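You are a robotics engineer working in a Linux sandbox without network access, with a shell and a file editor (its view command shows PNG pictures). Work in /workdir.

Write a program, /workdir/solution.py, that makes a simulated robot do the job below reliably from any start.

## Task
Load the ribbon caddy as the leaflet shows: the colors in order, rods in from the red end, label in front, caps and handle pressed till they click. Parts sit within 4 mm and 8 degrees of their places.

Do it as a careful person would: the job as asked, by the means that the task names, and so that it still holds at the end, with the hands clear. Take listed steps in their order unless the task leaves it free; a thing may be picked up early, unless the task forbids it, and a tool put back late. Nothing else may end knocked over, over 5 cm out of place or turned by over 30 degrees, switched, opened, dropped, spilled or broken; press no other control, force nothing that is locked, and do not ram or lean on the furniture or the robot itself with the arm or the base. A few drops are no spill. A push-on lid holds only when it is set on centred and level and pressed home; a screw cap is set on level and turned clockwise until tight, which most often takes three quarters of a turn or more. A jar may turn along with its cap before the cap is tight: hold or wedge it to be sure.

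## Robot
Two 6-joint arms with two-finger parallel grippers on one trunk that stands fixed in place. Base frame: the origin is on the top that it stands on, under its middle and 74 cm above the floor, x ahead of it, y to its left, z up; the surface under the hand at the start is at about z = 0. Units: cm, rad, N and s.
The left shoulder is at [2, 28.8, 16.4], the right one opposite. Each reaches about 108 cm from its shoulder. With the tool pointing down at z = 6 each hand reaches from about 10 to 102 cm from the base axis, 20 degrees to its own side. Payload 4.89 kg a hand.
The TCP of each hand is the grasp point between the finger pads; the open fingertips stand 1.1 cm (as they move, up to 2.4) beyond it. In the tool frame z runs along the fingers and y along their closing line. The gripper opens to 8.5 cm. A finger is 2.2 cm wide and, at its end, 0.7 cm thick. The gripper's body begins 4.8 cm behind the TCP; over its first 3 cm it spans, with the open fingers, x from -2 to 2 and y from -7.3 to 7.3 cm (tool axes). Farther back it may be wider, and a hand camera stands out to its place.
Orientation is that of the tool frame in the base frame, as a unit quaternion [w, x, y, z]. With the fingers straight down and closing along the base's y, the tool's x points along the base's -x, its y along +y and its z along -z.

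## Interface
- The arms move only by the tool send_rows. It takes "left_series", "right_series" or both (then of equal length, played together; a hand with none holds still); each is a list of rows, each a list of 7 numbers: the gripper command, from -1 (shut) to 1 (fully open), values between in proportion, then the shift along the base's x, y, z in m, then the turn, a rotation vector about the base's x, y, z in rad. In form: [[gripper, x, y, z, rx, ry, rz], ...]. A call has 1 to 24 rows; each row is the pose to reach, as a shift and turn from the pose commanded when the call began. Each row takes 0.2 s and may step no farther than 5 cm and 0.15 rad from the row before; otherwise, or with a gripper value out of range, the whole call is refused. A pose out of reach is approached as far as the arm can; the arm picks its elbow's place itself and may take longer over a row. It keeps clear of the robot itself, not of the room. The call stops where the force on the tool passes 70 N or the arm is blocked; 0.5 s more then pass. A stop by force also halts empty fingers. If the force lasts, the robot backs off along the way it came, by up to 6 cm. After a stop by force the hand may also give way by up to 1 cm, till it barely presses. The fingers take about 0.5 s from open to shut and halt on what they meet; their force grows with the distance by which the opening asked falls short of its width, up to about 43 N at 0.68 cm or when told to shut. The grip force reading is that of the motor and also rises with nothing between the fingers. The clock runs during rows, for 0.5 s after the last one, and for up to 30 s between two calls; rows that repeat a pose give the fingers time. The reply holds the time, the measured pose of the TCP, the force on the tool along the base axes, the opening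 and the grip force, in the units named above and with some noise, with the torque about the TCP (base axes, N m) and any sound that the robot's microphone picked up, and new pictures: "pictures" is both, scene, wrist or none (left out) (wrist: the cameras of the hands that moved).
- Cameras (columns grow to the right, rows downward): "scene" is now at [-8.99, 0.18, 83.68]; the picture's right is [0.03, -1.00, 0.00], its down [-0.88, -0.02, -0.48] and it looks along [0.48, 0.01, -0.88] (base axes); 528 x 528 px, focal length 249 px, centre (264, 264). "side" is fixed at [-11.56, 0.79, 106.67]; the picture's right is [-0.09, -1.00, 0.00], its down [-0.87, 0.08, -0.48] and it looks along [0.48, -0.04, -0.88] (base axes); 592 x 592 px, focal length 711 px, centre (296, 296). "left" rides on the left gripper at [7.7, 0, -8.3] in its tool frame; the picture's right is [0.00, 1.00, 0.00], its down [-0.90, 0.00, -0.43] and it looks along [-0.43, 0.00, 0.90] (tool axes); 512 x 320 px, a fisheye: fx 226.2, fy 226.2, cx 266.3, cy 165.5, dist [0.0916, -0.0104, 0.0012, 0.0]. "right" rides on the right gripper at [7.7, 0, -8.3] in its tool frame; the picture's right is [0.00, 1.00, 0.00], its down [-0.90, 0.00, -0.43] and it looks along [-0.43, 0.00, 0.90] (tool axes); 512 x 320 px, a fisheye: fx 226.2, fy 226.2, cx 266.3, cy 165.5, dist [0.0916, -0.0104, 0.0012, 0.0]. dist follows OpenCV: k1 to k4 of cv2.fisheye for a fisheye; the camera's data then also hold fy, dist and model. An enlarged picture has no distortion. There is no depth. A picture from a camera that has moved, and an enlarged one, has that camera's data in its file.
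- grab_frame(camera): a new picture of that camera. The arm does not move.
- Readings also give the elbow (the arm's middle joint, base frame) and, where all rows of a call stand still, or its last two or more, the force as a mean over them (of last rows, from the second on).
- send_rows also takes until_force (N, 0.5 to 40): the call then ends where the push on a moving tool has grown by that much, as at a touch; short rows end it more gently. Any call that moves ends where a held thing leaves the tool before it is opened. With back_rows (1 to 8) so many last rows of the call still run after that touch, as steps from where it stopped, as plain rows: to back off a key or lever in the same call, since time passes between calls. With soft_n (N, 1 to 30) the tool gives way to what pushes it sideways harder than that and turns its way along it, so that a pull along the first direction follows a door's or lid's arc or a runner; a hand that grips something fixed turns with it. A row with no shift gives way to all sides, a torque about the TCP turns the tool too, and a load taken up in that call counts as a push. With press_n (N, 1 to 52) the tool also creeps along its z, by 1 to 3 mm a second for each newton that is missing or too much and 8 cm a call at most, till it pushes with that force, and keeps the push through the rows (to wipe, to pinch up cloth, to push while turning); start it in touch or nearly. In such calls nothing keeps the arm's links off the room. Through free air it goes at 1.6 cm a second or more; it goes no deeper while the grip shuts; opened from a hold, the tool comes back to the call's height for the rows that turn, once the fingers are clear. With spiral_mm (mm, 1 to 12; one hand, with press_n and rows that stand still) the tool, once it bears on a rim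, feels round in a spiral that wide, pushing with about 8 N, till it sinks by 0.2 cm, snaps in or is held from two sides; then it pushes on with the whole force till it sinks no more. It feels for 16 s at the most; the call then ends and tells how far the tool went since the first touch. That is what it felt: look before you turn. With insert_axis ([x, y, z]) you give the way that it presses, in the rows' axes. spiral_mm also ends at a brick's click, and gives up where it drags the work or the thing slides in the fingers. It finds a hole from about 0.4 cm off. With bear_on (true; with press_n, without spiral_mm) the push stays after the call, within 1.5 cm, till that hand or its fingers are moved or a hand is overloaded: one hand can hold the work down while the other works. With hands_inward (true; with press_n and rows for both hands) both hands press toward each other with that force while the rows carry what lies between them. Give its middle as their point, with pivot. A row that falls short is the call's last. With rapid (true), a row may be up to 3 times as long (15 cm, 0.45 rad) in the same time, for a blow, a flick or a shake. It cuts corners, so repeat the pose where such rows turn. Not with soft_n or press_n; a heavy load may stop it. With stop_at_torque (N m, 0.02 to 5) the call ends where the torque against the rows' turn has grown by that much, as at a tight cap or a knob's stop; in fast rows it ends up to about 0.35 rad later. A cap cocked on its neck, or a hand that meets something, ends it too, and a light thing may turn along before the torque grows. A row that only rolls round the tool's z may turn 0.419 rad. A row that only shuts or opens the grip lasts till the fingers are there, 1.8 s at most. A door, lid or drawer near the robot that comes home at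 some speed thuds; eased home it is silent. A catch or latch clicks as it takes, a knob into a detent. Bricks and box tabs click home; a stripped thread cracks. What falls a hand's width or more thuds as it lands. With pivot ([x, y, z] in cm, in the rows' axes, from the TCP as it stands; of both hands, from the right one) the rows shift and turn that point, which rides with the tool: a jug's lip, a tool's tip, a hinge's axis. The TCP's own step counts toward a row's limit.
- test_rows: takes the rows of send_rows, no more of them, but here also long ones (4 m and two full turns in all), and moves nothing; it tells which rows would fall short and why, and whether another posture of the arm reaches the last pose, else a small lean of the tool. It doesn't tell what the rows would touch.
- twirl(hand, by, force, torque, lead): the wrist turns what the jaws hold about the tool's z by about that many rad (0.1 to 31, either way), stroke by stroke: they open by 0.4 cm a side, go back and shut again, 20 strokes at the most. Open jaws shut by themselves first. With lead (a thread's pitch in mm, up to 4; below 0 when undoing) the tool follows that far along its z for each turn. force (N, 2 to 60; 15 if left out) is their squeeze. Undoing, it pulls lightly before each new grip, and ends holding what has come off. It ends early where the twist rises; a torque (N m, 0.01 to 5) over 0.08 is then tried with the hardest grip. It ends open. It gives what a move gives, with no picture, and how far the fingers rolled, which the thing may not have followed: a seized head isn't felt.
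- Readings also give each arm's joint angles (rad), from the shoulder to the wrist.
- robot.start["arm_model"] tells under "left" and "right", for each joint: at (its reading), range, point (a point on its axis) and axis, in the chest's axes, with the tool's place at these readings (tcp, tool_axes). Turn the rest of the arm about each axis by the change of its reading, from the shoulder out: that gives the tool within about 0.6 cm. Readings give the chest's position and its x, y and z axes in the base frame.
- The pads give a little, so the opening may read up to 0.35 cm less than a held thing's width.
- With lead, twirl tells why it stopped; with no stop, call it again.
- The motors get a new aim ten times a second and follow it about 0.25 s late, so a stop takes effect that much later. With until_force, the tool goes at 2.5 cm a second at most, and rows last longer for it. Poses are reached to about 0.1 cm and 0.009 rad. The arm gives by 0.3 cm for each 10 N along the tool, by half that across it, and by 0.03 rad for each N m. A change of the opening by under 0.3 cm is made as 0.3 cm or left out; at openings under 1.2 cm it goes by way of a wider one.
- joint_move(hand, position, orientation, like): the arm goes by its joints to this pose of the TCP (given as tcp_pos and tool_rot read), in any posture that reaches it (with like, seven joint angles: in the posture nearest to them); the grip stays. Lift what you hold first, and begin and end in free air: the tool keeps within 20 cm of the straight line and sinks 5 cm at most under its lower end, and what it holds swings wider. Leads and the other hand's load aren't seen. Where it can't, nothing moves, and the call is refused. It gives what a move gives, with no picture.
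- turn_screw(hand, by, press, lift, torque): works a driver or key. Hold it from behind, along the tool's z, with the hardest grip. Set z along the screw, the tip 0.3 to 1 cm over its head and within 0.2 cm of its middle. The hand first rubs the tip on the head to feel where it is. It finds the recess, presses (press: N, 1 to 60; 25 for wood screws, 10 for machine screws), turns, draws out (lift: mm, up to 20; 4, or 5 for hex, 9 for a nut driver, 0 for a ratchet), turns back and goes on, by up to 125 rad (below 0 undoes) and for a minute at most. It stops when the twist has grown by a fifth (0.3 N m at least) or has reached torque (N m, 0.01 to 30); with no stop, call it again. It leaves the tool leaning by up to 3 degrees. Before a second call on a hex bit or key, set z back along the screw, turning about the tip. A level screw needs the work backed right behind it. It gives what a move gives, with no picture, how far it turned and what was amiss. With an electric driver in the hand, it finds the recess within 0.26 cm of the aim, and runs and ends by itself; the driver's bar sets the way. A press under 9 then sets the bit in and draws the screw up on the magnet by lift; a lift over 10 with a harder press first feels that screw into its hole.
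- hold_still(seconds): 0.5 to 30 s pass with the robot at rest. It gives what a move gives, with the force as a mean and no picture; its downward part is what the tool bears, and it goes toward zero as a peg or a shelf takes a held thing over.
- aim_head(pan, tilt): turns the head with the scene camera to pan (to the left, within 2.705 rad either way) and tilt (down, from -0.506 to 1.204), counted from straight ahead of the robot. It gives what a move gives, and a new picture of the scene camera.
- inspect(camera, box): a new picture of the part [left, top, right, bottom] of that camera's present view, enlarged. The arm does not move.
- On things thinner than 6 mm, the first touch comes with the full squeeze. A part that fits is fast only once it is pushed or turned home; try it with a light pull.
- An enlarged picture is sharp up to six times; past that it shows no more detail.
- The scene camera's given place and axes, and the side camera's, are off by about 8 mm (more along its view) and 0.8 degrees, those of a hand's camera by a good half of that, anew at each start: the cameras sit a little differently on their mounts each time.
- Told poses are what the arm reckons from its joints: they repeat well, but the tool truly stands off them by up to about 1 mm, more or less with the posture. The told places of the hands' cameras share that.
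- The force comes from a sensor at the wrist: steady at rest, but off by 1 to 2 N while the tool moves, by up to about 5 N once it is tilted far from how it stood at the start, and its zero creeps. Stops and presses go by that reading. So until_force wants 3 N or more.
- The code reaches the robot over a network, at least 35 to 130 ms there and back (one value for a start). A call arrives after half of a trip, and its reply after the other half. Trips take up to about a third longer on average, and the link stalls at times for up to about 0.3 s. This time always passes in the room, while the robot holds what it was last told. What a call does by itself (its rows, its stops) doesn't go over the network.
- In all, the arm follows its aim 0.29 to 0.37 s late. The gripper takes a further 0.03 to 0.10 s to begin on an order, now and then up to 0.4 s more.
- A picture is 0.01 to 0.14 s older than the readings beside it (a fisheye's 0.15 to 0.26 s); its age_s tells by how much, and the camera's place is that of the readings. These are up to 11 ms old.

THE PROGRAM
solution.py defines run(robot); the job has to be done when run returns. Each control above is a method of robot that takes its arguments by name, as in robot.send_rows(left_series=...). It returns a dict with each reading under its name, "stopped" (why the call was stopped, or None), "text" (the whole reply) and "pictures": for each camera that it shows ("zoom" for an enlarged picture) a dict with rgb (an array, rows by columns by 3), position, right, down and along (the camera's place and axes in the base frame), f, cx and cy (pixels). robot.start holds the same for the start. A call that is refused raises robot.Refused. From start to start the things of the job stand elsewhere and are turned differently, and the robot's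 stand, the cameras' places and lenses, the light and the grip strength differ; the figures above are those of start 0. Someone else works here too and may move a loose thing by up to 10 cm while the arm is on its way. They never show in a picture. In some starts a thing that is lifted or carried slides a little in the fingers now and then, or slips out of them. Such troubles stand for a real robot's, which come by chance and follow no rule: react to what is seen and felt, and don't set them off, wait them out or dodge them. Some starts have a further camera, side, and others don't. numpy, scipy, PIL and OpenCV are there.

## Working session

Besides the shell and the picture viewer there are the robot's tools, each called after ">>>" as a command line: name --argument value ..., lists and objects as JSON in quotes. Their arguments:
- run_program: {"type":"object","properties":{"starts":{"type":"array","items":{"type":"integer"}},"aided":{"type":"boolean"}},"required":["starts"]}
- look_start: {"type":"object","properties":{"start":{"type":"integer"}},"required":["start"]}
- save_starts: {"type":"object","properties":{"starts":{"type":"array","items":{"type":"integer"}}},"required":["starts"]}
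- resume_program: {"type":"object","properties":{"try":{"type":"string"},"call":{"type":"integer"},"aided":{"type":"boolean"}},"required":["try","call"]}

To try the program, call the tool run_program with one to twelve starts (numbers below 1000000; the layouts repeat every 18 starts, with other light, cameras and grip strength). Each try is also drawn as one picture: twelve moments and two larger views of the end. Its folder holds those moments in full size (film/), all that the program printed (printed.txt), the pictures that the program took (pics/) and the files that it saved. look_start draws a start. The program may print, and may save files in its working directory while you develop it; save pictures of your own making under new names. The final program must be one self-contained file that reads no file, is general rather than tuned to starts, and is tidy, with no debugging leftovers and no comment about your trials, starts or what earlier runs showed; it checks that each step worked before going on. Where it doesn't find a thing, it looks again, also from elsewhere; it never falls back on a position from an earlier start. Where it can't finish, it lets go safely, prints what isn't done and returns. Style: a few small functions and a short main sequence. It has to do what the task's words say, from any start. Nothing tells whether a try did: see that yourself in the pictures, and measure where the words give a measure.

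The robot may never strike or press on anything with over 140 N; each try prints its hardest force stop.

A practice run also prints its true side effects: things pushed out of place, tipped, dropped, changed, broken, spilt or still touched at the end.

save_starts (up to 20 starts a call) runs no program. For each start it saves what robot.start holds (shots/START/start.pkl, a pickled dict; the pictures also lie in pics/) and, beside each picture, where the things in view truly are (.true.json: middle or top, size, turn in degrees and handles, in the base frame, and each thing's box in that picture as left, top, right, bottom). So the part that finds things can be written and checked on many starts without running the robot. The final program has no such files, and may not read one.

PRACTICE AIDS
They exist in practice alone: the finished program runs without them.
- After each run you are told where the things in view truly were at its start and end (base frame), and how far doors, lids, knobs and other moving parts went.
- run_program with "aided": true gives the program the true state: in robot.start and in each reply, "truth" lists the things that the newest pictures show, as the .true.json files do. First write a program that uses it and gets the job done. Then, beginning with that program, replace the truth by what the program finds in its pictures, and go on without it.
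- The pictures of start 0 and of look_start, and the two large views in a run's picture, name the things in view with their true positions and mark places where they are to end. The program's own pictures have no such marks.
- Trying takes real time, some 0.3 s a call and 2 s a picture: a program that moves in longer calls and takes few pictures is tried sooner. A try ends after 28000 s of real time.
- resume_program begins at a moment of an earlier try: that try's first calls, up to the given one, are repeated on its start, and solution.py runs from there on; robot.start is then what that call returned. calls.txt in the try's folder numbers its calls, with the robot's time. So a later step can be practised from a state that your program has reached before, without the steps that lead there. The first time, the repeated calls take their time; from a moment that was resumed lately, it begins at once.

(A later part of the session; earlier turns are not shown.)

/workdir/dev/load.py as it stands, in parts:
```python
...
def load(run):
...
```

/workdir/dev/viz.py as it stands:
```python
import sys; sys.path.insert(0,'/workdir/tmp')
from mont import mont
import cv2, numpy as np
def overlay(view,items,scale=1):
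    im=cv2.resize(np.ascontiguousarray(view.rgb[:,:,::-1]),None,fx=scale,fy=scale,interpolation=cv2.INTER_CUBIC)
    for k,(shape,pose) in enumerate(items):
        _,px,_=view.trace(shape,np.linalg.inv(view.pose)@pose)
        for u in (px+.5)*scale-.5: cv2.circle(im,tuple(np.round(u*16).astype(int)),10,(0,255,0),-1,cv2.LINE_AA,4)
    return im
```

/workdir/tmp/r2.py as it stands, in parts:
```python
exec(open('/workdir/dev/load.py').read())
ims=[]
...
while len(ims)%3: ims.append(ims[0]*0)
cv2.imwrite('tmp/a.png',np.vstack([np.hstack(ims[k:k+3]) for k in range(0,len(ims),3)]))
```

>>> run_program --starts '[400,401,402,403,404,405,406,407,408,409,410,411]'

```text
start 400: the program ran to its end; ended at 1079 s after 639 calls; force stops 0; side effects: none; picture: runs/050_start400/film.png
truly, at the start (base frame, cm): purple satin reel middle [26.0, -14.3, 1.7], turned -177.0 degrees; blue satin reel middle [25.4, 19.1, 1.7], turned 23.0 degrees; green satin reel middle [15.3, -26.2, 1.7], turned 45.0 degrees; yellow satin reel middle [33.6, 19.0, 1.7], turned -55.0 degrees; black satin reel middle [35.9, -18.1, 1.7], turned 33.0 degrees; white satin reel middle [33.8, 28.8, 1.7], turned -98.0 degrees; pink satin reel middle [41.1, -26.7, 1.7], turned 91.0 degrees; red satin reel middle [41.6, 34.5, 1.5], turned -101.0 degrees; orange satin reel middle [23.7, -22.9, 1.7], turned -48.0 degrees; brown satin reel middle [16.0, 33.8, 1.7], turned 14.0 degrees; red headed rod middle [18.6, 2.1, 2.4], turned -180.0 degrees; red headed rod middle [15.0, 2.1, 2.4], turned -180.0 degrees; caddy label middle [18.0, -15.2, 2.8], turned -90.0 degrees; white rod cap middle [18.0, 17.3, 1.6], turned -90.0 degrees; white rod cap middle [16.4, 23.3, 1.6], turned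 -172.0 degrees; caddy handle middle [39.7, 2.3, 1.5], turned -90.0 degrees
truly, at the end (base frame, cm): purple satin reel middle [33.4, 8.8, 4.6], turned 180.0 degrees; blue satin reel middle [33.4, 5.5, 4.6], turned 0.0 degrees; green satin reel middle [33.4, 2.2, 4.6], turned 180.0 degrees; yellow satin reel middle [33.4, -1.1, 4.6], turned 0.0 degrees; black satin reel middle [33.3, -4.3, 4.6], turned 0.0 degrees; white satin reel middle [25.8, 8.9, 4.6], turned 180.0 degrees; pink satin reel middle [25.8, 5.5, 4.6], turned 180.0 degrees; red satin reel middle [25.8, 2.3, 4.6], turned 180.0 degrees; orange satin reel middle [25.8, -1.0, 4.6], turned 0.0 degrees; brown satin reel middle [25.7, -4.3, 4.6], turned 180.0 degrees; red headed rod middle [33.3, 2.0, 4.5], turned 180.0 degrees; red headed rod middle [25.8, 2.0, 4.5], turned 180.0 degrees; caddy label middle [21.8, 2.3, 2.9], turned -91.0 degrees; white rod cap middle [33.4, 13.0, 4.5], turned 180.0 degrees; white rod cap middle [25.8, 13.1, 4.5], turned 180.0 degrees; caddy handle middle [29.6, 2.3, 10.7], turned -90.0 degrees
handle [599]   [599] stopped stopped in row 3 (right hand): it sank and bears again, or is held from two sides; the commanded pose is now the measured one
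label [632]   [632] stopped stopped in row 3 (right hand): it sank and bears again, or is held from two sides; the commanded pose is now the measured one
clicks 3

start 401: the program ran to its end; ended at 1021 s after 597 calls; force stops 0; side effects: none; picture: runs/050_start401/film.png
truly, at the start (base frame, cm): purple satin reel middle [31.9, -16.3, 1.7], turned 87.0 degrees; blue satin reel middle [33.0, 19.3, 1.7], turned -90.0 degrees; green satin reel middle [17.8, -20.1, 1.5], turned -31.0 degrees; yellow satin reel middle [42.0, 18.8, 1.7], turned -90.0 degrees; black satin reel middle [39.8, -16.4, 1.7], turned -68.0 degrees; white satin reel middle [32.5, 29.3, 1.7], turned -90.0 degrees; pink satin reel middle [48.1, -29.2, 1.4], turned 125.0 degrees; red satin reel middle [47.2, 34.2, 1.5], turned 125.0 degrees; orange satin reel middle [30.5, -29.5, 1.7], turned -76.0 degrees; brown satin reel middle [23.5, 28.8, 1.7], turned -90.0 degrees; red headed rod middle [23.6, 2.1, 2.4], turned -180.0 degrees; red headed rod middle [20.0, 2.1, 2.4], turned -180.0 degrees; caddy label middle [23.0, -15.2, 2.8], turned -90.0 degrees; white rod cap middle [23.0, 17.3, 1.6], turned -90.0 degrees; white rod cap middle [23.0, 21.8, 1.6], turned -90.0 degrees; caddy handle middle [44.7, 2.3, 1.5], turned -90.0 degrees
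truly, at the end (base frame, cm): purple satin reel middle [38.0, 8.8, 4.6], turned -178.0 degrees; blue satin reel middle [38.1, 5.4, 4.6], turned -178.0 degrees; green satin reel middle [38.2, 2.1, 4.6], turned -178.0 degrees; yellow satin reel middle [38.3, -1.2, 4.6], turned -178.0 degrees; black satin reel middle [38.4, -4.4, 4.6], turned 2.0 degrees; white satin reel middle [30.4, 8.6, 4.6], turned -178.0 degrees; pink satin reel middle [30.5, 5.2, 4.6], turned -178.0 degrees; red satin reel middle [30.6, 1.9, 4.6], turned -178.0 degrees; orange satin reel middle [30.7, -1.4, 4.6], turned 2.0 degrees; brown satin reel middle [30.8, -4.7, 4.6], turned 2.0 degrees; red headed rod middle [38.2, 1.9, 4.5], turned -178.0 degrees; red headed rod middle [30.7, 1.7, 4.5], turned -178.0 degrees; caddy label middle [26.6, 1.8, 2.9], turned -88.0 degrees; white rod cap middle [37.8, 12.9, 4.5], turned -178.0 degrees; white rod cap middle [30.4, 12.7, 4.5], turned -178.0 degrees; caddy handle middle [34.4, 2.0, 10.7], turned -88.0 degrees
clicks 3

start 402: the program ran to its end; ended at 1157 s after 669 calls; force stops 0; side effects: none; picture: runs/050_start402/film.png
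truly, at the start (base frame, cm): purple satin reel middle [31.5, -8.6, 1.7], turned 94.0 degrees; blue satin reel middle [31.2, 31.5, 1.7], turned 147.0 degrees; green satin reel middle [17.2, -15.3, 1.4], turned 79.0 degrees; yellow satin reel middle [42.0, 28.8, 1.7], turned -90.0 degrees; black satin reel middle [42.7, -6.7, 1.7], turned -109.0 degrees; white satin reel middle [31.0, 41.1, 1.7], turned 65.0 degrees; pink satin reel middle [46.0, -15.1, 1.7], turned 169.0 degrees; red satin reel middle [41.6, 37.2, 1.7], turned -143.0 degrees; orange satin reel middle [31.4, -20.1, 1.6], turned 93.0 degrees; brown satin reel middle [19.9, 41.8, 1.7], turned -176.0 degrees; red headed rod middle [23.6, 12.1, 2.4], turned -180.0 degrees; red headed rod middle [20.0, 12.1, 2.4], turned -180.0 degrees; caddy label middle [23.0, -5.2, 2.8], turned -90.0 degrees; white rod cap middle [24.5, 28.5, 1.6], turned 57.0 degrees; white rod cap middle [24.7, 33.3, 1.6], turned -150.0 degrees; caddy handle middle [44.7, 12.3, 1.5], turned -90.0 degrees
truly, at the end (base frame, cm): purple satin reel middle [38.4, 19.1, 4.6], turned -180.0 degrees; blue satin reel middle [38.4, 15.7, 4.6], turned -180.0 degrees; green satin reel middle [38.4, 12.4, 4.6], turned -180.0 degrees; yellow satin reel middle [38.4, 9.1, 4.6], turned 0.0 degrees; black satin reel middle [38.4, 5.8, 4.6], turned -180.0 degrees; white satin reel middle [30.8, 19.0, 4.6], turned 0.0 degrees; pink satin reel middle [30.8, 15.6, 4.6], turned -180.0 degrees; red satin reel middle [30.8, 12.3, 4.6], turned -180.0 degrees; orange satin reel middle [30.8, 9.0, 4.6], turned -180.0 degrees; brown satin reel middle [30.9, 5.7, 4.6], turned 0.0 degrees; red headed rod middle [38.4, 12.2, 4.5], turned -180.0 degrees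; red headed rod middle [30.9, 12.1, 4.5], turned -180.0 degrees; caddy label middle [26.8, 12.3, 2.9], turned -90.0 degrees; white rod cap middle [30.8, 23.2, 4.5], turned 0.0 degrees; white rod cap middle [38.3, 23.2, 4.5], turned -180.0 degrees; caddy handle middle [34.6, 12.4, 10.7], turned -90.0 degrees
yellow reel [116] Trying again: the left hand missed the yellow reel.
brown reel [241] Trying again: there is no free way to grip the brown reel.
handle [586]   [586] sound [('heard', 'thud')]
handle [586]   [586] stopped stopped in row 8 (right hand): the held thing left the tool; the commanded pose is now the measured one
handle [588] Trying again: the right hand was stopped: stopped in row 8 (right hand): the held thing left the tool; the commanded pose is now the measured one.
label [662]   [662] stopped stopped in row 3 (right hand): it sank and bears again, or is held from two sides; the commanded pose is now the measured one
clicks 3

start 403: the program ran to its end; ended at 986 s after 595 calls; force stops 0; side effects: none; picture: runs/050_start403/film.png
truly, at the start (base frame, cm): purple satin reel middle [33.0, -14.7, 1.7], turned -90.0 degrees; blue satin reel middle [33.0, 19.3, 1.7], turned -90.0 degrees; green satin reel middle [17.9, -26.0, 1.6], turned -68.0 degrees; yellow satin reel middle [42.1, 20.5, 1.7], turned -93.0 degrees; black satin reel middle [43.8, -17.1, 1.7], turned -115.0 degrees; white satin reel middle [31.6, 35.2, 1.5], turned -64.0 degrees; pink satin reel middle [42.9, -31.5, 1.4], turned -26.0 degrees; red satin reel middle [41.4, 31.9, 1.7], turned 105.0 degrees; orange satin reel middle [27.7, -26.6, 1.7], turned 132.0 degrees; brown satin reel middle [20.8, 27.3, 1.7], turned -169.0 degrees; red headed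 rod middle [23.6, 2.1, 2.4], turned -180.0 degrees; red headed rod middle [20.0, 2.1, 2.4], turned -180.0 degrees; caddy label middle [23.0, -15.2, 2.8], turned -90.0 degrees; white rod cap middle [24.0, 16.5, 1.6], turned 88.0 degrees; white rod cap middle [24.4, 21.6, 1.6], turned -26.0 degrees; caddy handle middle [44.7, 2.3, 1.5], turned -90.0 degrees
truly, at the end (base frame, cm): purple satin reel middle [38.4, 9.1, 4.6], turned 0.0 degrees; blue satin reel middle [38.4, 5.7, 4.6], turned -180.0 degrees; green satin reel middle [38.4, 2.4, 4.6], turned -180.0 degrees; yellow satin reel middle [38.4, -0.9, 4.6], turned -180.0 degrees; black satin reel middle [38.4, -4.2, 4.6], turned -180.0 degrees; white satin reel middle [30.8, 9.0, 4.6], turned 0.0 degrees; pink satin reel middle [30.8, 5.6, 4.6], turned 0.0 degrees; red satin reel middle [30.8, 2.4, 4.6], turned 21.0 degrees; orange satin reel middle [30.8, -0.9, 4.6], turned -180.0 degrees; brown satin reel middle [30.8, -4.2, 4.6], turned 0.0 degrees; red headed rod middle [38.4, 2.2, 4.5], turned -180.0 degrees; red headed rod middle [30.9, 2.1, 4.5], turned -180.0 degrees; caddy label middle [26.8, 2.3, 2.9], turned -90.0 degrees; white rod cap middle [30.8, 13.2, 4.5], turned 0.0 degrees; white rod cap middle [38.4, 13.2, 4.5], turned 180.0 degrees; caddy handle middle [34.6, 2.4, 10.7], turned -90.0 degrees
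label [588]   [588] stopped stopped in row 3 (right hand): it sank and bears again, or is held from two sides; the commanded pose is now the measured one
clicks 3

start 404: the program ran to its end; ended at 1047 s after 625 calls; force stops 0; side effects: none; picture: runs/050_start404/film.png
truly, at the start (base frame, cm): purple satin reel middle [33.9, -15.5, 1.7], turned -128.0 degrees; blue satin reel middle [31.0, 21.2, 1.7], turned -95.0 degrees; green satin reel middle [21.9, -31.0, 1.4], turned -150.0 degrees; yellow satin reel middle [38.2, 19.7, 1.7], turned -13.0 degrees; black satin reel middle [44.6, -11.5, 1.7], turned -85.0 degrees; white satin reel middle [48.3, 27.5, 1.4], turned -97.0 degrees; pink satin reel middle [45.1, -28.4, 1.7], turned 165.0 degrees; red satin reel middle [23.6, 34.0, 1.7], turned -73.0 degrees; orange satin reel middle [16.9, -22.5, 1.4], turned 178.0 degrees; brown satin reel middle [30.6, 29.9, 1.7], turned -86.0 degrees; red headed rod middle [23.6, 2.1, 2.4], turned -180.0 degrees; red headed rod middle [20.0, 2.1, 2.4], turned -180.0 degrees; caddy label middle [23.0, -15.2, 2.8], turned -90.0 degrees; white rod cap middle [23.0, 17.3, 1.6], turned -90.0 degrees; white rod cap middle [23.0, 21.8, 1.6], turned -90.0 degrees; caddy handle middle [44.7, 2.3, 1.5], turned -90.0 degrees
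truly, at the end (base frame, cm): purple satin reel middle [38.4, 8.9, 4.6], turned -180.0 degrees; blue satin reel middle [38.4, 5.6, 4.6], turned -180.0 degrees; green satin reel middle [38.4, 2.3, 4.6], turned 0.0 degrees; yellow satin reel middle [38.4, -1.0, 4.6], turned 0.0 degrees; black satin reel middle [38.4, -4.2, 4.6], turned 0.0 degrees; white satin reel middle [30.8, 8.9, 4.6], turned -180.0 degrees; pink satin reel middle [30.8, 5.6, 4.6], turned -180.0 degrees; red satin reel middle [30.8, 2.3, 4.6], turned 0.0 degrees; orange satin reel middle [30.8, -1.0, 4.6], turned 0.0 degrees; brown satin reel middle [30.8, -4.3, 4.6], turned -180.0 degrees; red headed rod middle [38.3, 2.1, 4.5], turned 180.0 degrees; red headed rod middle [30.8, 2.1, 4.5], turned -180.0 degrees; caddy label middle [26.8, 2.3, 2.9], turned -90.0 degrees; white rod cap middle [38.3, 13.1, 4.5], turned 180.0 degrees; white rod cap middle [30.8, 13.1, 4.5], turned -180.0 degrees; caddy handle middle [34.6, 2.3, 10.7], turned -90.0 degrees
blue reel [174] Trying again: the left hand missed the blue reel.
label [618]   [618] stopped stopped in row 3 (right hand): it sank and bears again, or is held from two sides; the commanded pose is now the measured one
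clicks 3

start 405: the program ran to its end; ended at 1112 s after 663 calls; force stops 0; side effects: none; picture: runs/050_start405/film.png
truly, at the start (base frame, cm): purple satin reel middle [34.8, -17.4, 1.7], turned -169.0 degrees; blue satin reel middle [33.0, 19.3, 1.7], turned -90.0 degrees; green satin reel middle [24.3, -28.9, 1.7], turned -14.0 degrees; yellow satin reel middle [39.8, 17.7, 1.7], turned -89.0 degrees; black satin reel middle [42.0, -14.2, 1.7], turned -90.0 degrees; white satin reel middle [27.5, 32.3, 1.7], turned 105.0 degrees; pink satin reel middle [16.6, -29.7, 1.4], turned 99.0 degrees; red satin reel middle [16.5, 22.5, 1.3], turned 6.0 degrees; orange satin reel middle [32.5, -24.7, 1.7], turned -90.0 degrees; brown satin reel middle [19.6, 35.0, 1.5], turned 146.0 degrees; red headed rod middle [23.6, 2.1, 2.4], turned -180.0 degrees; red headed rod middle [20.0, 2.1, 2.4], turned -180.0 degrees; caddy label middle [23.0, -15.2, 2.8], turned -90.0 degrees; white rod cap middle [23.0, 17.3, 1.6], turned -90.0 degrees; white rod cap middle [23.0, 21.8, 1.6], turned -90.0 degrees; caddy handle middle [44.7, 2.3, 1.5], turned -90.0 degrees
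truly, at the end (base frame, cm): purple satin reel middle [38.3, 9.1, 4.6], turned 180.0 degrees; blue satin reel middle [38.3, 5.7, 4.6], turned 180.0 degrees; green satin reel middle [38.3, 2.4, 4.6], turned 0.0 degrees; yellow satin reel middle [38.2, -0.8, 4.6], turned 180.0 degrees; black satin reel middle [38.2, -4.1, 4.6], turned 0.0 degrees; white satin reel middle [30.7, 9.1, 4.6], turned 180.0 degrees; pink satin reel middle [30.7, 5.8, 4.6], turned 0.0 degrees; red satin reel middle [30.7, 2.4, 4.6], turned 180.0 degrees; orange satin reel middle [30.7, -0.8, 4.6], turned 0.0 degrees; brown satin reel middle [30.6, -4.1, 4.6], turned 0.0 degrees; red headed rod middle [38.2, 2.2, 4.5], turned 180.0 degrees; red headed rod middle [30.7, 2.2, 4.5], turned 180.0 degrees; caddy label middle [26.7, 2.5, 2.9], turned -90.0 degrees; white rod cap middle [30.8, 13.3, 4.5], turned 180.0 degrees; white rod cap middle [38.3, 13.2, 4.5], turned 180.0 degrees; caddy handle middle [34.5, 2.5, 10.7], turned -90.0 degrees
brown reel [247]   [247] sound [('heard', 'thud')]
brown reel [247]   [247] stopped stopped in row 21 (left hand): the held thing left the tool; the commanded pose is now the measured one
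brown reel [249] Trying again: the left hand was stopped: stopped in row 21 (left hand): the held thing left the tool; the commanded pose is now the measured one.
label [621]   [621] stopped stopped in row 3 (right hand): the held thing left the tool; the commanded pose is now the measured one
label [623] Trying again: the right hand was stopped: stopped in row 3 (right hand): the held thing left the tool; the commanded pose is now the measured one.
label [656]   [656] stopped stopped in row 3 (right hand): it sank and bears again, or is held from two sides; the commanded pose is now the measured one
clicks 3

start 406: the program ran to its end; ended at 1474 s after 918 calls; force stops 0; side effects: none; picture: runs/050_start406/film.png
truly, at the start (base frame, cm): purple satin reel middle [35.8, -15.3, 1.7], turned -110.0 degrees; blue satin reel middle [31.6, 20.7, 1.7], turned -56.0 degrees; green satin reel middle [27.1, -28.2, 1.7], turned 32.0 degrees; yellow satin reel middle [39.6, 23.5, 1.7], turned 90.0 degrees; black satin reel middle [44.9, -16.4, 1.7], turned -9.0 degrees; white satin reel middle [31.0, 36.3, 1.3], turned 82.0 degrees; pink satin reel middle [48.1, -24.4, 1.4], turned 125.0 degrees; red satin reel middle [41.8, 34.9, 1.6], turned 7.0 degrees; orange satin reel middle [16.5, -16.0, 1.3], turned 120.0 degrees; brown satin reel middle [18.0, 31.1, 1.6], turned -49.0 degrees; red headed rod middle [23.6, 2.1, 2.4], turned -180.0 degrees; red headed rod middle [20.0, 2.1, 2.4], turned -180.0 degrees; caddy label middle [23.0, -15.2, 2.8], turned -90.0 degrees; white rod cap middle [23.6, 15.9, 1.6], turned -91.0 degrees; white rod cap middle [23.0, 21.8, 1.6], turned -90.0 degrees; caddy handle middle [44.7, 2.3, 1.5], turned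 -90.0 degrees
truly, at the end (base frame, cm): purple satin reel middle [39.7, 8.5, 4.6], turned 179.0 degrees; blue satin reel middle [39.6, 5.2, 4.6], turned -1.0 degrees; green satin reel middle [39.5, 1.9, 4.6], turned -1.0 degrees; yellow satin reel middle [39.5, -1.4, 4.6], turned -1.0 degrees; black satin reel middle [39.4, -4.7, 4.6], turned -1.0 degrees; white satin reel middle [32.1, 8.6, 4.6], turned -1.0 degrees; pink satin reel middle [32.0, 5.3, 4.6], turned 179.0 degrees; red satin reel middle [31.9, 2.0, 4.6], turned -1.0 degrees; orange satin reel middle [31.9, -1.3, 4.6], turned 179.0 degrees; brown satin reel middle [31.8, -4.5, 4.6], turned 179.0 degrees; red headed rod middle [39.5, 1.7, 4.5], turned 179.0 degrees; red headed rod middle [31.9, 1.9, 4.5], turned 179.0 degrees; caddy label middle [21.1, -15.2, 1.7], turned -90.0 degrees; white rod cap middle [39.6, 12.7, 4.5], turned 179.0 degrees; white rod cap middle [32.1, 12.9, 4.5], turned 179.0 degrees; caddy handle middle [35.7, 2.0, 10.7], turned 89.0 degrees
white reel [345] Trying again: the left hand missed the white reel.
handle [545]   [545] sound [('heard', 'thud')]
handle [545]   [545] stopped stopped in row 11 (right hand): the held thing left the tool; the commanded pose is now the measured one
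handle [547] Trying again: the right hand was stopped: stopped in row 11 (right hand): the held thing left the tool; the commanded pose is now the measured one.
label [646]   [646] stopped stopped in row 3 (right hand): the held thing left the tool; the commanded pose is now the measured one
label [648] Trying again: the right hand was stopped: stopped in row 3 (right hand): the held thing left the tool; the commanded pose is now the measured one.
label [682] Trying again: the label is not clear in the right hand.
label [726]   [726] stopped stopped in row 3 (right hand): it sank and bears again, or is held from two sides; the commanded pose is now the measured one
label [734] Trying again: the label is not seen in its place.
label [784] Trying again: the label is not seen in its place.
label [855] Trying again: the label is nowhere to be seen.
label [905] Trying again: the label is not seen in its place.
label [914] Stopped: a step failed six times. Not done: label.
clicks 3

start 407: the program ran to its end; ended at 1125 s after 662 calls; force stops 0; side effects: none; picture: runs/050_start407/film.png
truly, at the start (base frame, cm): purple satin reel middle [32.2, -18.2, 1.7], turned -97.0 degrees; blue satin reel middle [34.2, 19.5, 1.7], turned 83.0 degrees; green satin reel middle [18.8, -21.6, 1.7], turned -85.0 degrees; yellow satin reel middle [42.0, 18.8, 1.7], turned -90.0 degrees; black satin reel middle [39.8, -16.7, 1.7], turned 118.0 degrees; white satin reel middle [17.7, 33.2, 1.5], turned -135.0 degrees; pink satin reel middle [41.5, -24.2, 1.7], turned -90.0 degrees; red satin reel middle [40.6, 31.6, 1.7], turned -59.0 degrees; orange satin reel middle [19.5, -31.1, 1.4], turned -5.0 degrees; brown satin reel middle [16.9, 20.5, 1.4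], turned 58.0 degrees; red headed rod middle [23.6, 2.1, 2.4], turned -180.0 degrees; red headed rod middle [20.0, 2.1, 2.4], turned -180.0 degrees; caddy label middle [23.0, -15.2, 2.8], turned -90.0 degrees; white rod cap middle [23.0, 17.3, 1.6], turned -90.0 degrees; white rod cap middle [23.0, 21.8, 1.6], turned -90.0 degrees; caddy handle middle [44.7, 2.3, 1.5], turned -90.0 degrees
truly, at the end (base frame, cm): purple satin reel middle [38.4, 9.1, 4.6], turned 0.0 degrees; blue satin reel middle [38.4, 5.7, 4.6], turned 0.0 degrees; green satin reel middle [38.4, 2.4, 4.6], turned 0.0 degrees; yellow satin reel middle [38.4, -0.9, 4.6], turned -180.0 degrees; black satin reel middle [38.4, -4.2, 4.6], turned -180.0 degrees; white satin reel middle [30.8, 8.9, 4.6], turned 0.0 degrees; pink satin reel middle [30.8, 5.7, 4.6], turned 0.0 degrees; red satin reel middle [30.8, 2.4, 4.6], turned 0.0 degrees; orange satin reel middle [30.8, -0.9, 4.6], turned -180.0 degrees; brown satin reel middle [30.8, -4.2, 4.6], turned -180.0 degrees; red headed rod middle [38.4, 2.2, 4.5], turned -180.0 degrees; red headed rod middle [30.9, 2.2, 4.5], turned -180.0 degrees; caddy label middle [26.8, 2.4, 2.9], turned -90.0 degrees; white rod cap middle [30.8, 13.2, 4.5], turned -180.0 degrees; white rod cap middle [38.4, 13.2, 4.5], turned -180.0 degrees; caddy handle middle [34.6, 2.4, 10.7], turned -90.0 degrees
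black reel [88] Trying again: the right hand missed the black reel.
label [655]   [655] stopped stopped in row 3 (right hand): it sank and bears again, or is held from two sides; the commanded pose is now the measured one
clicks 3

start 408: the program ran to its end; ended at 1198 s after 666 calls; force stops 0; side effects: none; picture: runs/050_start408/film.png
truly, at the start (base frame, cm): purple satin reel middle [34.1, -13.8, 1.7], turned -81.0 degrees; blue satin reel middle [33.0, 19.3, 1.7], turned -90.0 degrees; green satin reel middle [24.3, -28.0, 1.7], turned 96.0 degrees; yellow satin reel middle [42.0, 18.8, 1.7], turned -90.0 degrees; black satin reel middle [44.2, -14.4, 1.7], turned 166.0 degrees; white satin reel middle [26.3, 36.3, 1.3], turned 51.0 degrees; pink satin reel middle [44.3, -22.1, 1.7], turned -96.0 degrees; red satin reel middle [16.6, 26.2, 1.4], turned -92.0 degrees; orange satin reel middle [34.2, -23.8, 1.7], turned -170.0 degrees; brown satin reel middle [41.3, 26.5, 1.7], turned 76.0 degrees; red headed rod middle [23.6, 2.1, 2.4], turned -180.0 degrees; red headed rod middle [20.0, 2.1, 2.4], turned -180.0 degrees; caddy label middle [23.0, -15.2, 2.8], turned -90.0 degrees; white rod cap middle [23.0, 17.3, 1.6], turned -90.0 degrees; white rod cap middle [23.0, 21.8, 1.6], turned -90.0 degrees; caddy handle middle [44.7, 2.3, 1.5], turned -90.0 degrees
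truly, at the end (base frame, cm): purple satin reel middle [38.1, 9.0, 4.6], turned 1.0 degrees; blue satin reel middle [38.1, 5.7, 4.6], turned -179.0 degrees; green satin reel middle [38.2, 2.4, 4.6], turned 1.0 degrees; yellow satin reel middle [38.3, -0.9, 4.6], turned -179.0 degrees; black satin reel middle [38.3, -4.2, 4.6], turned -179.0 degrees; white satin reel middle [30.5, 8.9, 4.6], turned 1.0 degrees; pink satin reel middle [30.6, 5.5, 4.6], turned 1.0 degrees; red satin reel middle [30.6, 2.2, 4.6], turned 1.0 degrees; orange satin reel middle [30.7, -1.1, 4.6], turned -179.0 degrees; brown satin reel middle [30.7, -4.4, 4.6], turned 1.0 degrees; red headed rod middle [38.3, 2.1, 4.5], turned -179.0 degrees; red headed rod middle [30.7, 2.0, 4.5], turned -179.0 degrees; caddy label middle [26.6, 2.2, 2.9], turned -89.0 degrees; white rod cap middle [38.1, 13.1, 4.5], turned -179.0 degrees; white rod cap middle [30.5, 13.0, 4.5], turned 1.0 degrees; caddy handle middle [34.4, 2.3, 10.7], turned -89.0 degrees
cap0 [455]   [455] stopped stopped in row 21 (left hand): the held thing left the tool; the commanded pose is now the measured one
cap0 [458] Trying again: the left hand was stopped: stopped in row 21 (left hand): the held thing left the tool; the commanded pose is now the measured one.
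clicks 3

start 409: the program ran to its end; ended at 1230 s after 727 calls; force stops 0; side effects: none; picture: runs/050_start409/film.png
truly, at the start (base frame, cm): purple satin reel middle [33.0, -24.7, 1.7], turned -90.0 degrees; blue satin reel middle [35.3, 8.5, 1.7], turned -171.0 degrees; green satin reel middle [17.4, -35.0, 1.5], turned -78.0 degrees; yellow satin reel middle [45.1, 10.7, 1.7], turned -95.0 degrees; black satin reel middle [42.0, -24.2, 1.7], turned -90.0 degrees; white satin reel middle [32.5, 16.3, 1.7], turned -21.0 degrees; pink satin reel middle [42.4, -40.5, 1.5], turned -63.0 degrees; red satin reel middle [44.1, 21.2, 1.7], turned -52.0 degrees; orange satin reel middle [40.6, -32.3, 1.7], turned 67.0 degrees; brown satin reel middle [17.0, 25.6, 1.3], turned 22.0 degrees; red headed rod middle [23.6, -7.9, 2.4], turned -180.0 degrees; red headed rod middle [20.0, -7.9, 2.4], turned -180.0 degrees; caddy label middle [23.0, -25.2, 2.8], turned -90.0 degrees; white rod cap middle [23.0, 7.3, 1.6], turned -90.0 degrees; white rod cap middle [23.0, 11.8, 1.6], turned -90.0 degrees; caddy handle middle [47.7, -8.2, 0.8], turned -93.0 degrees
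truly, at the end (base frame, cm): purple satin reel middle [38.3, -1.1, 4.6], turned 1.0 degrees; blue satin reel middle [38.3, -4.4, 4.6], turned -179.0 degrees; green satin reel middle [38.4, -7.7, 4.6], turned -179.0 degrees; yellow satin reel middle [38.4, -11.0, 4.6], turned -179.0 degrees; black satin reel middle [38.5, -14.3, 4.6], turned 1.0 degrees; white satin reel middle [30.7, -1.1, 4.6], turned 1.0 degrees; pink satin reel middle [30.7, -4.5, 4.6], turned 1.0 degrees; red satin reel middle [30.8, -7.8, 4.6], turned 1.0 degrees; orange satin reel middle [30.8, -11.1, 4.6], turned 1.0 degrees; brown satin reel middle [30.9, -14.3, 4.6], turned -179.0 degrees; red headed rod middle [38.3, -7.9, 4.5], turned -179.0 degrees; red headed rod middle [30.7, -8.0, 4.5], turned -179.0 degrees; caddy label middle [26.8, -7.8, 2.9], turned -89.0 degrees; white rod cap middle [30.6, 3.0, 4.5], turned 1.0 degrees; white rod cap middle [38.2, 3.1, 4.5], turned -179.0 degrees; caddy handle middle [34.6, -7.7, 10.7], turned -89.0 degrees
black reel [85] Trying again: the right hand met something on its way to the black reel.
yellow reel [134]   [134] stopped stopped in row 3 (left hand): the held thing left the tool; the commanded pose is now the measured one
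yellow reel [136] Trying again: the left hand was stopped: stopped in row 3 (left hand): the held thing left the tool; the commanded pose is now the measured one.
brown reel [317] Trying again: the brown reel does not go in.
cap0 [543]   [543] stopped stopped in row 21 (left hand): the held thing left the tool; the commanded pose is now the measured one
cap0 [546] Trying again: the left hand was stopped: stopped in row 21 (left hand): the held thing left the tool; the commanded pose is now the measured one.
clicks 3

start 410: the program ran to its end; ended at 1040 s after 611 calls; force stops 0; side effects: none; picture: runs/050_start410/film.png
truly, at the start (base frame, cm): purple satin reel middle [29.5, -14.6, 1.7], turned -31.0 degrees; blue satin reel middle [33.0, 19.3, 1.7], turned -90.0 degrees; green satin reel middle [23.6, -22.5, 1.7], turned 0.0 degrees; yellow satin reel middle [43.6, 21.5, 1.7], turned 8.0 degrees; black satin reel middle [40.7, -17.8, 1.7], turned 0.0 degrees; white satin reel middle [36.1, 32.9, 1.7], turned 105.0 degrees; pink satin reel middle [39.9, -31.2, 1.4], turned 176.0 degrees; red satin reel middle [43.7, 31.6, 1.7], turned -109.0 degrees; orange satin reel middle [48.1, -27.0, 1.4], turned 109.0 degrees; brown satin reel middle [19.5, 33.2, 1.7], turned 64.0 degrees; red headed rod middle [23.6, 2.1, 2.4], turned -180.0 degrees; red headed rod middle [20.0, 2.1, 2.4], turned -180.0 degrees; caddy label middle [23.0, -15.2, 2.8], turned -90.0 degrees; white rod cap middle [23.0, 17.3, 1.6], turned -90.0 degrees; white rod cap middle [23.0, 21.8, 1.6], turned -90.0 degrees; caddy handle middle [44.7, 2.3, 1.5], turned -90.0 degrees
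truly, at the end (base frame, cm): purple satin reel middle [38.4, 9.2, 4.6], turned 0.0 degrees; blue satin reel middle [38.4, 5.8, 4.6], turned -180.0 degrees; green satin reel middle [38.4, 2.5, 4.6], turned 0.0 degrees; yellow satin reel middle [38.4, -0.8, 4.6], turned 0.0 degrees; black satin reel middle [38.4, -4.0, 4.6], turned 0.0 degrees; white satin reel middle [30.8, 9.1, 4.6], turned -180.0 degrees; pink satin reel middle [30.8, 5.8, 4.6], turned -180.0 degrees; red satin reel middle [30.8, 2.5, 4.6], turned -180.0 degrees; orange satin reel middle [30.8, -0.9, 4.6], turned -180.0 degrees; brown satin reel middle [30.8, -4.1, 4.6], turned -180.0 degrees; red headed rod middle [38.4, 2.3, 4.5], turned -180.0 degrees; red headed rod middle [30.9, 2.2, 4.5], turned -180.0 degrees; caddy label middle [26.8, 2.4, 2.9], turned -90.0 degrees; white rod cap middle [30.8, 13.3, 4.5], turned -180.0 degrees; white rod cap middle [38.4, 13.3, 4.5], turned -180.0 degrees; caddy handle middle [34.6, 2.5, 10.7], turned -90.0 degrees
blue reel [169] Trying again: the left hand met something on its way to the blue reel.
label [604]   [604] stopped stopped in row 3 (right hand): it sank and bears again, or is held from two sides; the commanded pose is now the measured one
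clicks 3

start 411: the program ran to its end; ended at 1060 s after 642 calls; force stops 0; side effects: none; picture: runs/050_start411/film.png
truly, at the start (base frame, cm): purple satin reel middle [31.3, -12.4, 1.7], turned 69.0 degrees; blue satin reel middle [30.2, 19.9, 1.7], turned 55.0 degrees; green satin reel middle [16.5, -29.0, 1.3], turned -116.0 degrees; yellow satin reel middle [43.2, 23.9, 1.7], turned 3.0 degrees; black satin reel middle [42.9, -17.2, 1.7], turned 27.0 degrees; white satin reel middle [34.2, 29.8, 1.7], turned -15.0 degrees; pink satin reel middle [34.3, -31.6, 1.4], turned 79.0 degrees; red satin reel middle [45.5, 36.2, 1.4], turned 153.0 degrees; orange satin reel middle [58.1, -25.5, 0.9], turned -49.0 degrees; brown satin reel middle [21.6, 32.3, 1.7], turned -81.0 degrees; red headed rod middle [23.6, 2.1, 2.4], turned -180.0 degrees; red headed rod middle [20.0, 2.1, 2.4], turned -180.0 degrees; caddy label middle [23.0, -15.2, 2.8], turned -90.0 degrees; white rod cap middle [23.0, 17.3, 1.6], turned -90.0 degrees; white rod cap middle [23.0, 21.8, 1.6], turned -90.0 degrees; caddy handle middle [44.7, 2.3, 1.5], turned -90.0 degrees
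truly, at the end (base frame, cm): purple satin reel middle [38.3, 9.1, 4.6], turned 1.0 degrees; blue satin reel middle [38.4, 5.8, 4.6], turned 1.0 degrees; green satin reel middle [38.4, 2.4, 4.6], turned 1.0 degrees; yellow satin reel middle [38.4, -0.8, 4.6], turned 1.0 degrees; black satin reel middle [38.5, -4.1, 4.6], turned 1.0 degrees; white satin reel middle [30.7, 9.0, 4.6], turned 1.0 degrees; pink satin reel middle [30.8, 5.7, 4.6], turned -179.0 degrees; red satin reel middle [30.8, 2.4, 4.6], turned -179.0 degrees; orange satin reel middle [30.8, -0.9, 4.6], turned 1.0 degrees; brown satin reel middle [30.9, -4.1, 4.6], turned 1.0 degrees; red headed rod middle [38.4, 2.2, 4.5], turned -180.0 degrees; red headed rod middle [30.8, 2.2, 4.5], turned -180.0 degrees; caddy label middle [26.8, 2.8, 3.5], turned -89.0 degrees; white rod cap middle [30.8, 13.2, 4.5], turned -180.0 degrees; white rod cap middle [38.3, 13.3, 4.5], turned -180.0 degrees; caddy handle middle [34.6, 2.4, 10.7], turned -89.0 degrees
clicks 3
```

```bash
cd /workdir; export OMP_NUM_THREADS=1 OPENBLAS_NUM_THREADS=1; sed -n '/== label/,$p' runs/050_start411/trace.txt | cut -c1-130; sed -n '/== label/,$p' runs/050_start406/trace.txt | cut -c1-130 | grep -v "seat 0" | head -50; python - <<'EOF'
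exec(open('/workdir/dev/load.py').read())
ims=[]
for run,n in (('050_start411',6),('050_start406',10)):
    L=load(run); V=[d for d in L['views'] if d['step']=='label' and not (d['tag']=='regard' and norm(d['point']-[34.5,2.3,4])<3)]
    for d in V[:n]:
        im=cv2.resize(np.ascontiguousarray(d['rgb'][:,:,::-1]),(400,400),interpolation=cv2.INTER_AREA); cv2.putText(im,'%s %d %s'%(run[-3:],d['call'],d['tag']),(4,16),0,.5,(0,255,0),1); ims.append(im)
while len(ims)%4: ims.append(ims[0]*0)
cv2.imwrite('tmp/a.png',np.vstack([np.hstack(ims[k:k+4]) for k in range(0,len(ims),4)]))
EOF
```

```text
[614] == label call 614 t 1004
[619] caddy 0.73 [-0.02  0.03 -0.  ] -0.01
[625] push right take left 0.01 F [1.2 1.  0.2]
[627] shut right 0.19 27.0
[633] load right moved [0.71 0.01 1.4 ] [-0.01 -5.6  -0.16] at [0.7  0.01 4.54]
[638] seat 0.77 0.15
[642] == end call 642 t 1060
[632] == label call 632 t 1032
[637] caddy 0.73 [-0.   -0.02  0.  ] -0.04
[643] push right take left 0.04 F [ 0.8  0.7 -0.5]
[645] shut right 0.18 21.7
[646]   [646] stopped stopped in row 3 (right hand): the held thing left the tool; the commanded pose is now the measured one
[647] shut right 0.0 22.6
[648] Trying again: the right hand was stopped: stopped in row 3 (right hand): the held thing left the tool; the commanded pose is
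[655] caddy 0.75 [ 0.02 -0.01  0.  ] 0.03
[662] caddy 0.74 [ 0. -0.  0.] -0.01
[674] push right take left 0.03 F [ 0.9  0.8 -0.6]
[676] shut right 0.0 22.3
[682] Trying again: the label is not clear in the right hand.
[683] shut right 0.0 22.0
[691] caddy 0.73 [0.01 0.01 0.  ] -0.00
[698] caddy 0.73 [-0. -0.  0.] 0.01
[716] push right take left 0.02 F [ 0.5  0.6 -0.3]
[718] shut right 0.0 22.2
[724] load right moved [1.65 0.5  0.07] [  0.03 -24.25   0.13] at [1.68 0.5  3.21]
[726]   [726] stopped stopped in row 3 (right hand): it sank and bears again, or is held from two sides; the commanded pose is now
[734] Trying again: the label is not seen in its place.
[741] caddy 0.75 [ 0.27 -0.01  0.  ] -0.51
[748] caddy 0.74 [ 0.02 -0.02  0.  ] 0.02
[766] push right take left -0.03 F [ 1.2  0.4 -0.7]
[768] shut right 0.0 22.0
[774] load right moved [ 1.68 -0.1   0.12] [  0.04 -24.19   0.2 ] at [ 1.64 -0.1   3.23]
[784] Trying again: the label is not seen in its place.
[791] caddy 0.76 [ 0.2 -0.   0. ] -0.52
[798] caddy 0.74 [-0.02 -0.01  0.  ] 0.01
[855] Trying again: the label is nowhere to be seen.
[862] caddy 0.74 [-0.   -0.03  0.  ] -0.00
[869] caddy 0.74 [-0.01 -0.    0.  ] 0.01
[887] push right take left 0.00 F [ 1.1  0.5 -0.3]
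[889] shut right 0.0 22.0
[895] load right moved [1.67 0.4  0.12] [  0.   -15.5    0.03] at [1.65 0.4  3.21]
[905] Trying again: the label is not seen in its place.
[912] caddy 0.42 [-0.   -0.18  0.  ] -0.02
[912] caddy 0.75 [ 0.01 -0.01  0.  ] -0.03
[914] Stopped: a step failed six times. Not done: label.
[918] == end call 918 t 1474
```

View /workdir/tmp/a.png

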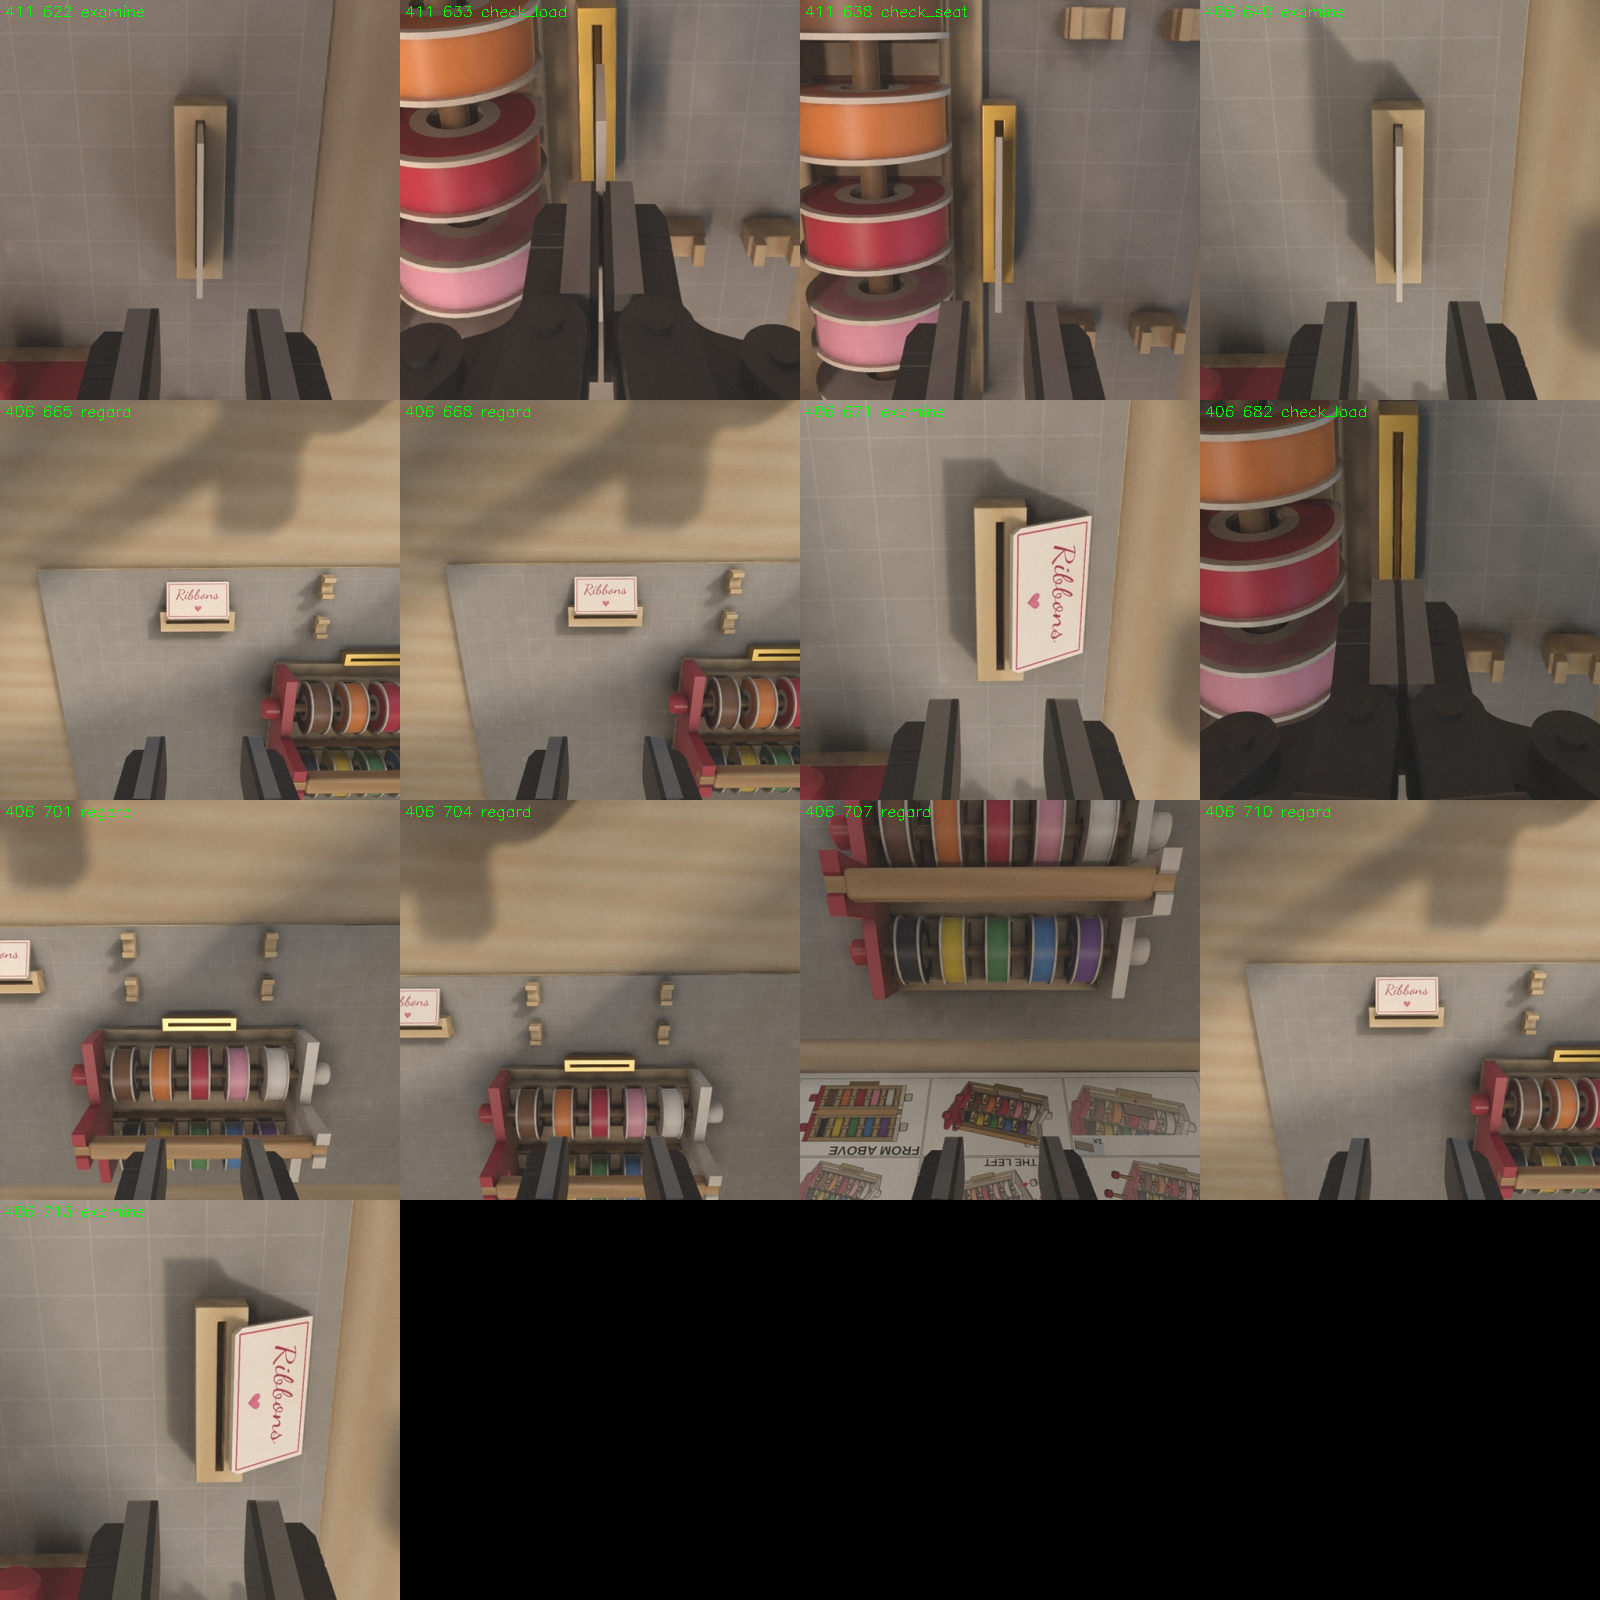

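```bash
cd /workdir; sed -n 60,96p src/b_parts.py; sed -n 1,131p src/a_geometry.py | grep -n "^def \|^class \|\"\"\"" | cut -c1-150; sed -n 147,199p src/a_geometry.py
```

```text
ROD_STUB = Shape([cylinder(0.39, -1, -0.3)], [ring(0.39, -0.3), ring(0.27, 0)], 0.04)
ROD_STANDS = [box((-1.6, 0), (-1.1, 1.1), (z - 0.5, z + 0.5)) for z in (4.25, 17.05)]
HOLE = Shape([], [ring(0.5, 0)], 0.04)
CAP = Shape([cylinder(1.0, -0.8, 0.55)], [ring(0.94, -0.8), ring(0.97, 0.62)], 0.1)
LEAFLET = Shape([box((0.1, 12), (-21, 21), (0, 30))], prism([(0, 0), (0, 30)], -21, 21), 1.0)
WALLS = [box((35, 60), (-150, 150), (0, 150)), box((-100, 60), (65.5, 90), (0, 150))]
MAST = box((-12, 6), (-4, 4), (0, 100))


def fingertip(opening):
    """How far the fingertips stand beyond the TCP."""
    return 1.06 + 5.715 * (math.sqrt(1 - ((opening / 2 - 0.53) / 5.715) ** 2) - 0.759)


def gripper(opening):
    """The hand in the tool frame: pads, fingers, knuckles, body, wrist and camera."""
    tip, pad = fingertip(opening), opening / 2
    spans = [((-2, 2), (-5.6 - pad * 0.4, 5.6 + pad * 0.4), (-7.8, -4.8)), ((-3.6, 3.6), (-3.9, 3.9), (-17, -7.8)),
             ((-6, 6), (-6, 6), (-31, -17)), ((6, 10.5), (-2, 2), (-12, -7.6))]
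    for side in (-1, 1):
        spans += [((-width, width), (side * pad, side * (pad + thickness)), z)
                  for width, thickness, z in ((1.1, 0.7, (tip - 3.75, tip)), (1.1, 1.2, (tip - 4.6, tip - 1.3)),
                                              (1.75, 3.2, (-4.8, tip - 4.5)))]
    return [box(*span) for span in spans]


def pinch(site, lean, width, depth):
    """The tool's pose for gripping at a site whose z is the way in, y the closing line and x the camera's side.

    The hand leans toward its camera by lean degrees, and its pads reach depth beyond the site's origin.
    """
    sine, cosine = math.sin(math.radians(lean)), math.cos(math.radians(lean))
    x = (1.1 - depth * abs(sine)) * np.clip(lean / 45, -1, 1)
    z = fingertip(width) + (1.1 * abs(sine) - depth - x * sine) / cosine
    return site @ turn(Y, -lean) @ shift([-x, 0, -z])


1:"""Loads the ribbon caddy: reels, rods, caps, handle and label, in the leaflet's order.
5:"""
22:class Trouble(Exception):
23:    """A step did not go as it should."""
26:class NoWay(Trouble):
27:    """A pose can't be reached through free air."""
32:def unit(vector):
36:def frame(axes, origin=(0, 0, 0)):
42:def shift(vector):
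46:def turn(axis, degrees):
50:def twist(motion):
51:    """The pose for a shift and a rotation vector, six numbers in all."""
55:def rotvec(pose):
59:def apply(pose, points):
63:def placed(pose, origin):
64:    """The same axes at another origin."""
68:def raised(pose, height):
72:def apart(a, b):
76:def pointing(z, x, origin=(0, 0, 0)):
77:    """The pose with this z axis and its x axis as near to x as can be."""
82:def angle(a, b):
91:def box(x, y, z):
96:def cylinder(radius, z0, z1):
100:def moved(solids, pose):
104:def skin(solids):
105:    """Points all over these solids' bounding boxes."""
114:def clearance(solids, points):
115:    """Each point's distance from the nearest solid, negative inside one."""
126:def gap(solids, points):
127:    """The least distance between these solids and points, or 3 if it is more."""

def ring(radius, z):
    turns = np.linspace(0, 2 * np.pi, 97)
    return np.column_stack([radius * np.cos(turns), radius * np.sin(turns), np.full(97, z)])


def prism(profile, y0, y1):
    """The edges of an (x, z) profile drawn out along y."""
    faces = [np.array([(x, y, z) for x, z in [*profile, profile[0]]]) for y in (y0, y1)]
    return faces + [np.array(pair) for pair in zip(faces[0][1:], faces[1][1:])]


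def box_edges(x, y, z):
    return prism([(x[0], z[0]), (x[1], z[0]), (x[1], z[1]), (x[0], z[1])], *y)


def along(paths, pitch):
    """Evenly spread points on these paths, and the paths' directions there."""
    points, tangents = [], []
    for path in paths:
        steps = np.diff(path, axis=0)
        marks = np.r_[0, np.cumsum(norm(steps, axis=1))]
        count = math.ceil(marks[-1] / pitch)
        stations = (np.arange(count) + 0.5) * marks[-1] / count
        points.append(np.column_stack([np.interp(stations, marks, column) for column in path.T]))
        tangents.append(unit(steps)[np.searchsorted(marks, stations) - 1])
    return np.vstack(points), np.vstack(tangents)


class Shape:
    """A thing's solids and the edges that show in a picture of it. Round solids lie on its z axis."""

    def __init__(self, solids, edges, pitch):
        self.solids, self.pitch = solids, pitch
        self.points, self.tangents = along(edges, pitch)
        self.middle = (self.points.min(0) + self.points.max(0)) / 2

    def outline(self, eye):
        """The points and directions of the edges and flanks that are seen from the eye."""
        flanks = []
        for pose, half, is_round in self.solids:
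            if is_round and norm(eye[:2]) > 1.2 * half[0]:
                for side in (-1, 1):
                    bearing = math.atan2(eye[1], eye[0]) + side * math.acos(half[0] / norm(eye[:2]))
                    x, y = half[0] * math.cos(bearing), half[0] * math.sin(bearing)
                    flanks.append(apply(pose, [(x, y, -half[2]), (x, y, half[2])]))
        points, tangents = self.points, self.tangents
        if flanks:
            points, tangents = (np.vstack(pair) for pair in zip((points, tangents), along(flanks, self.pitch)))
        seen = ~hidden(self.solids, points, eye)
        return points[seen], tangents[seen]
```

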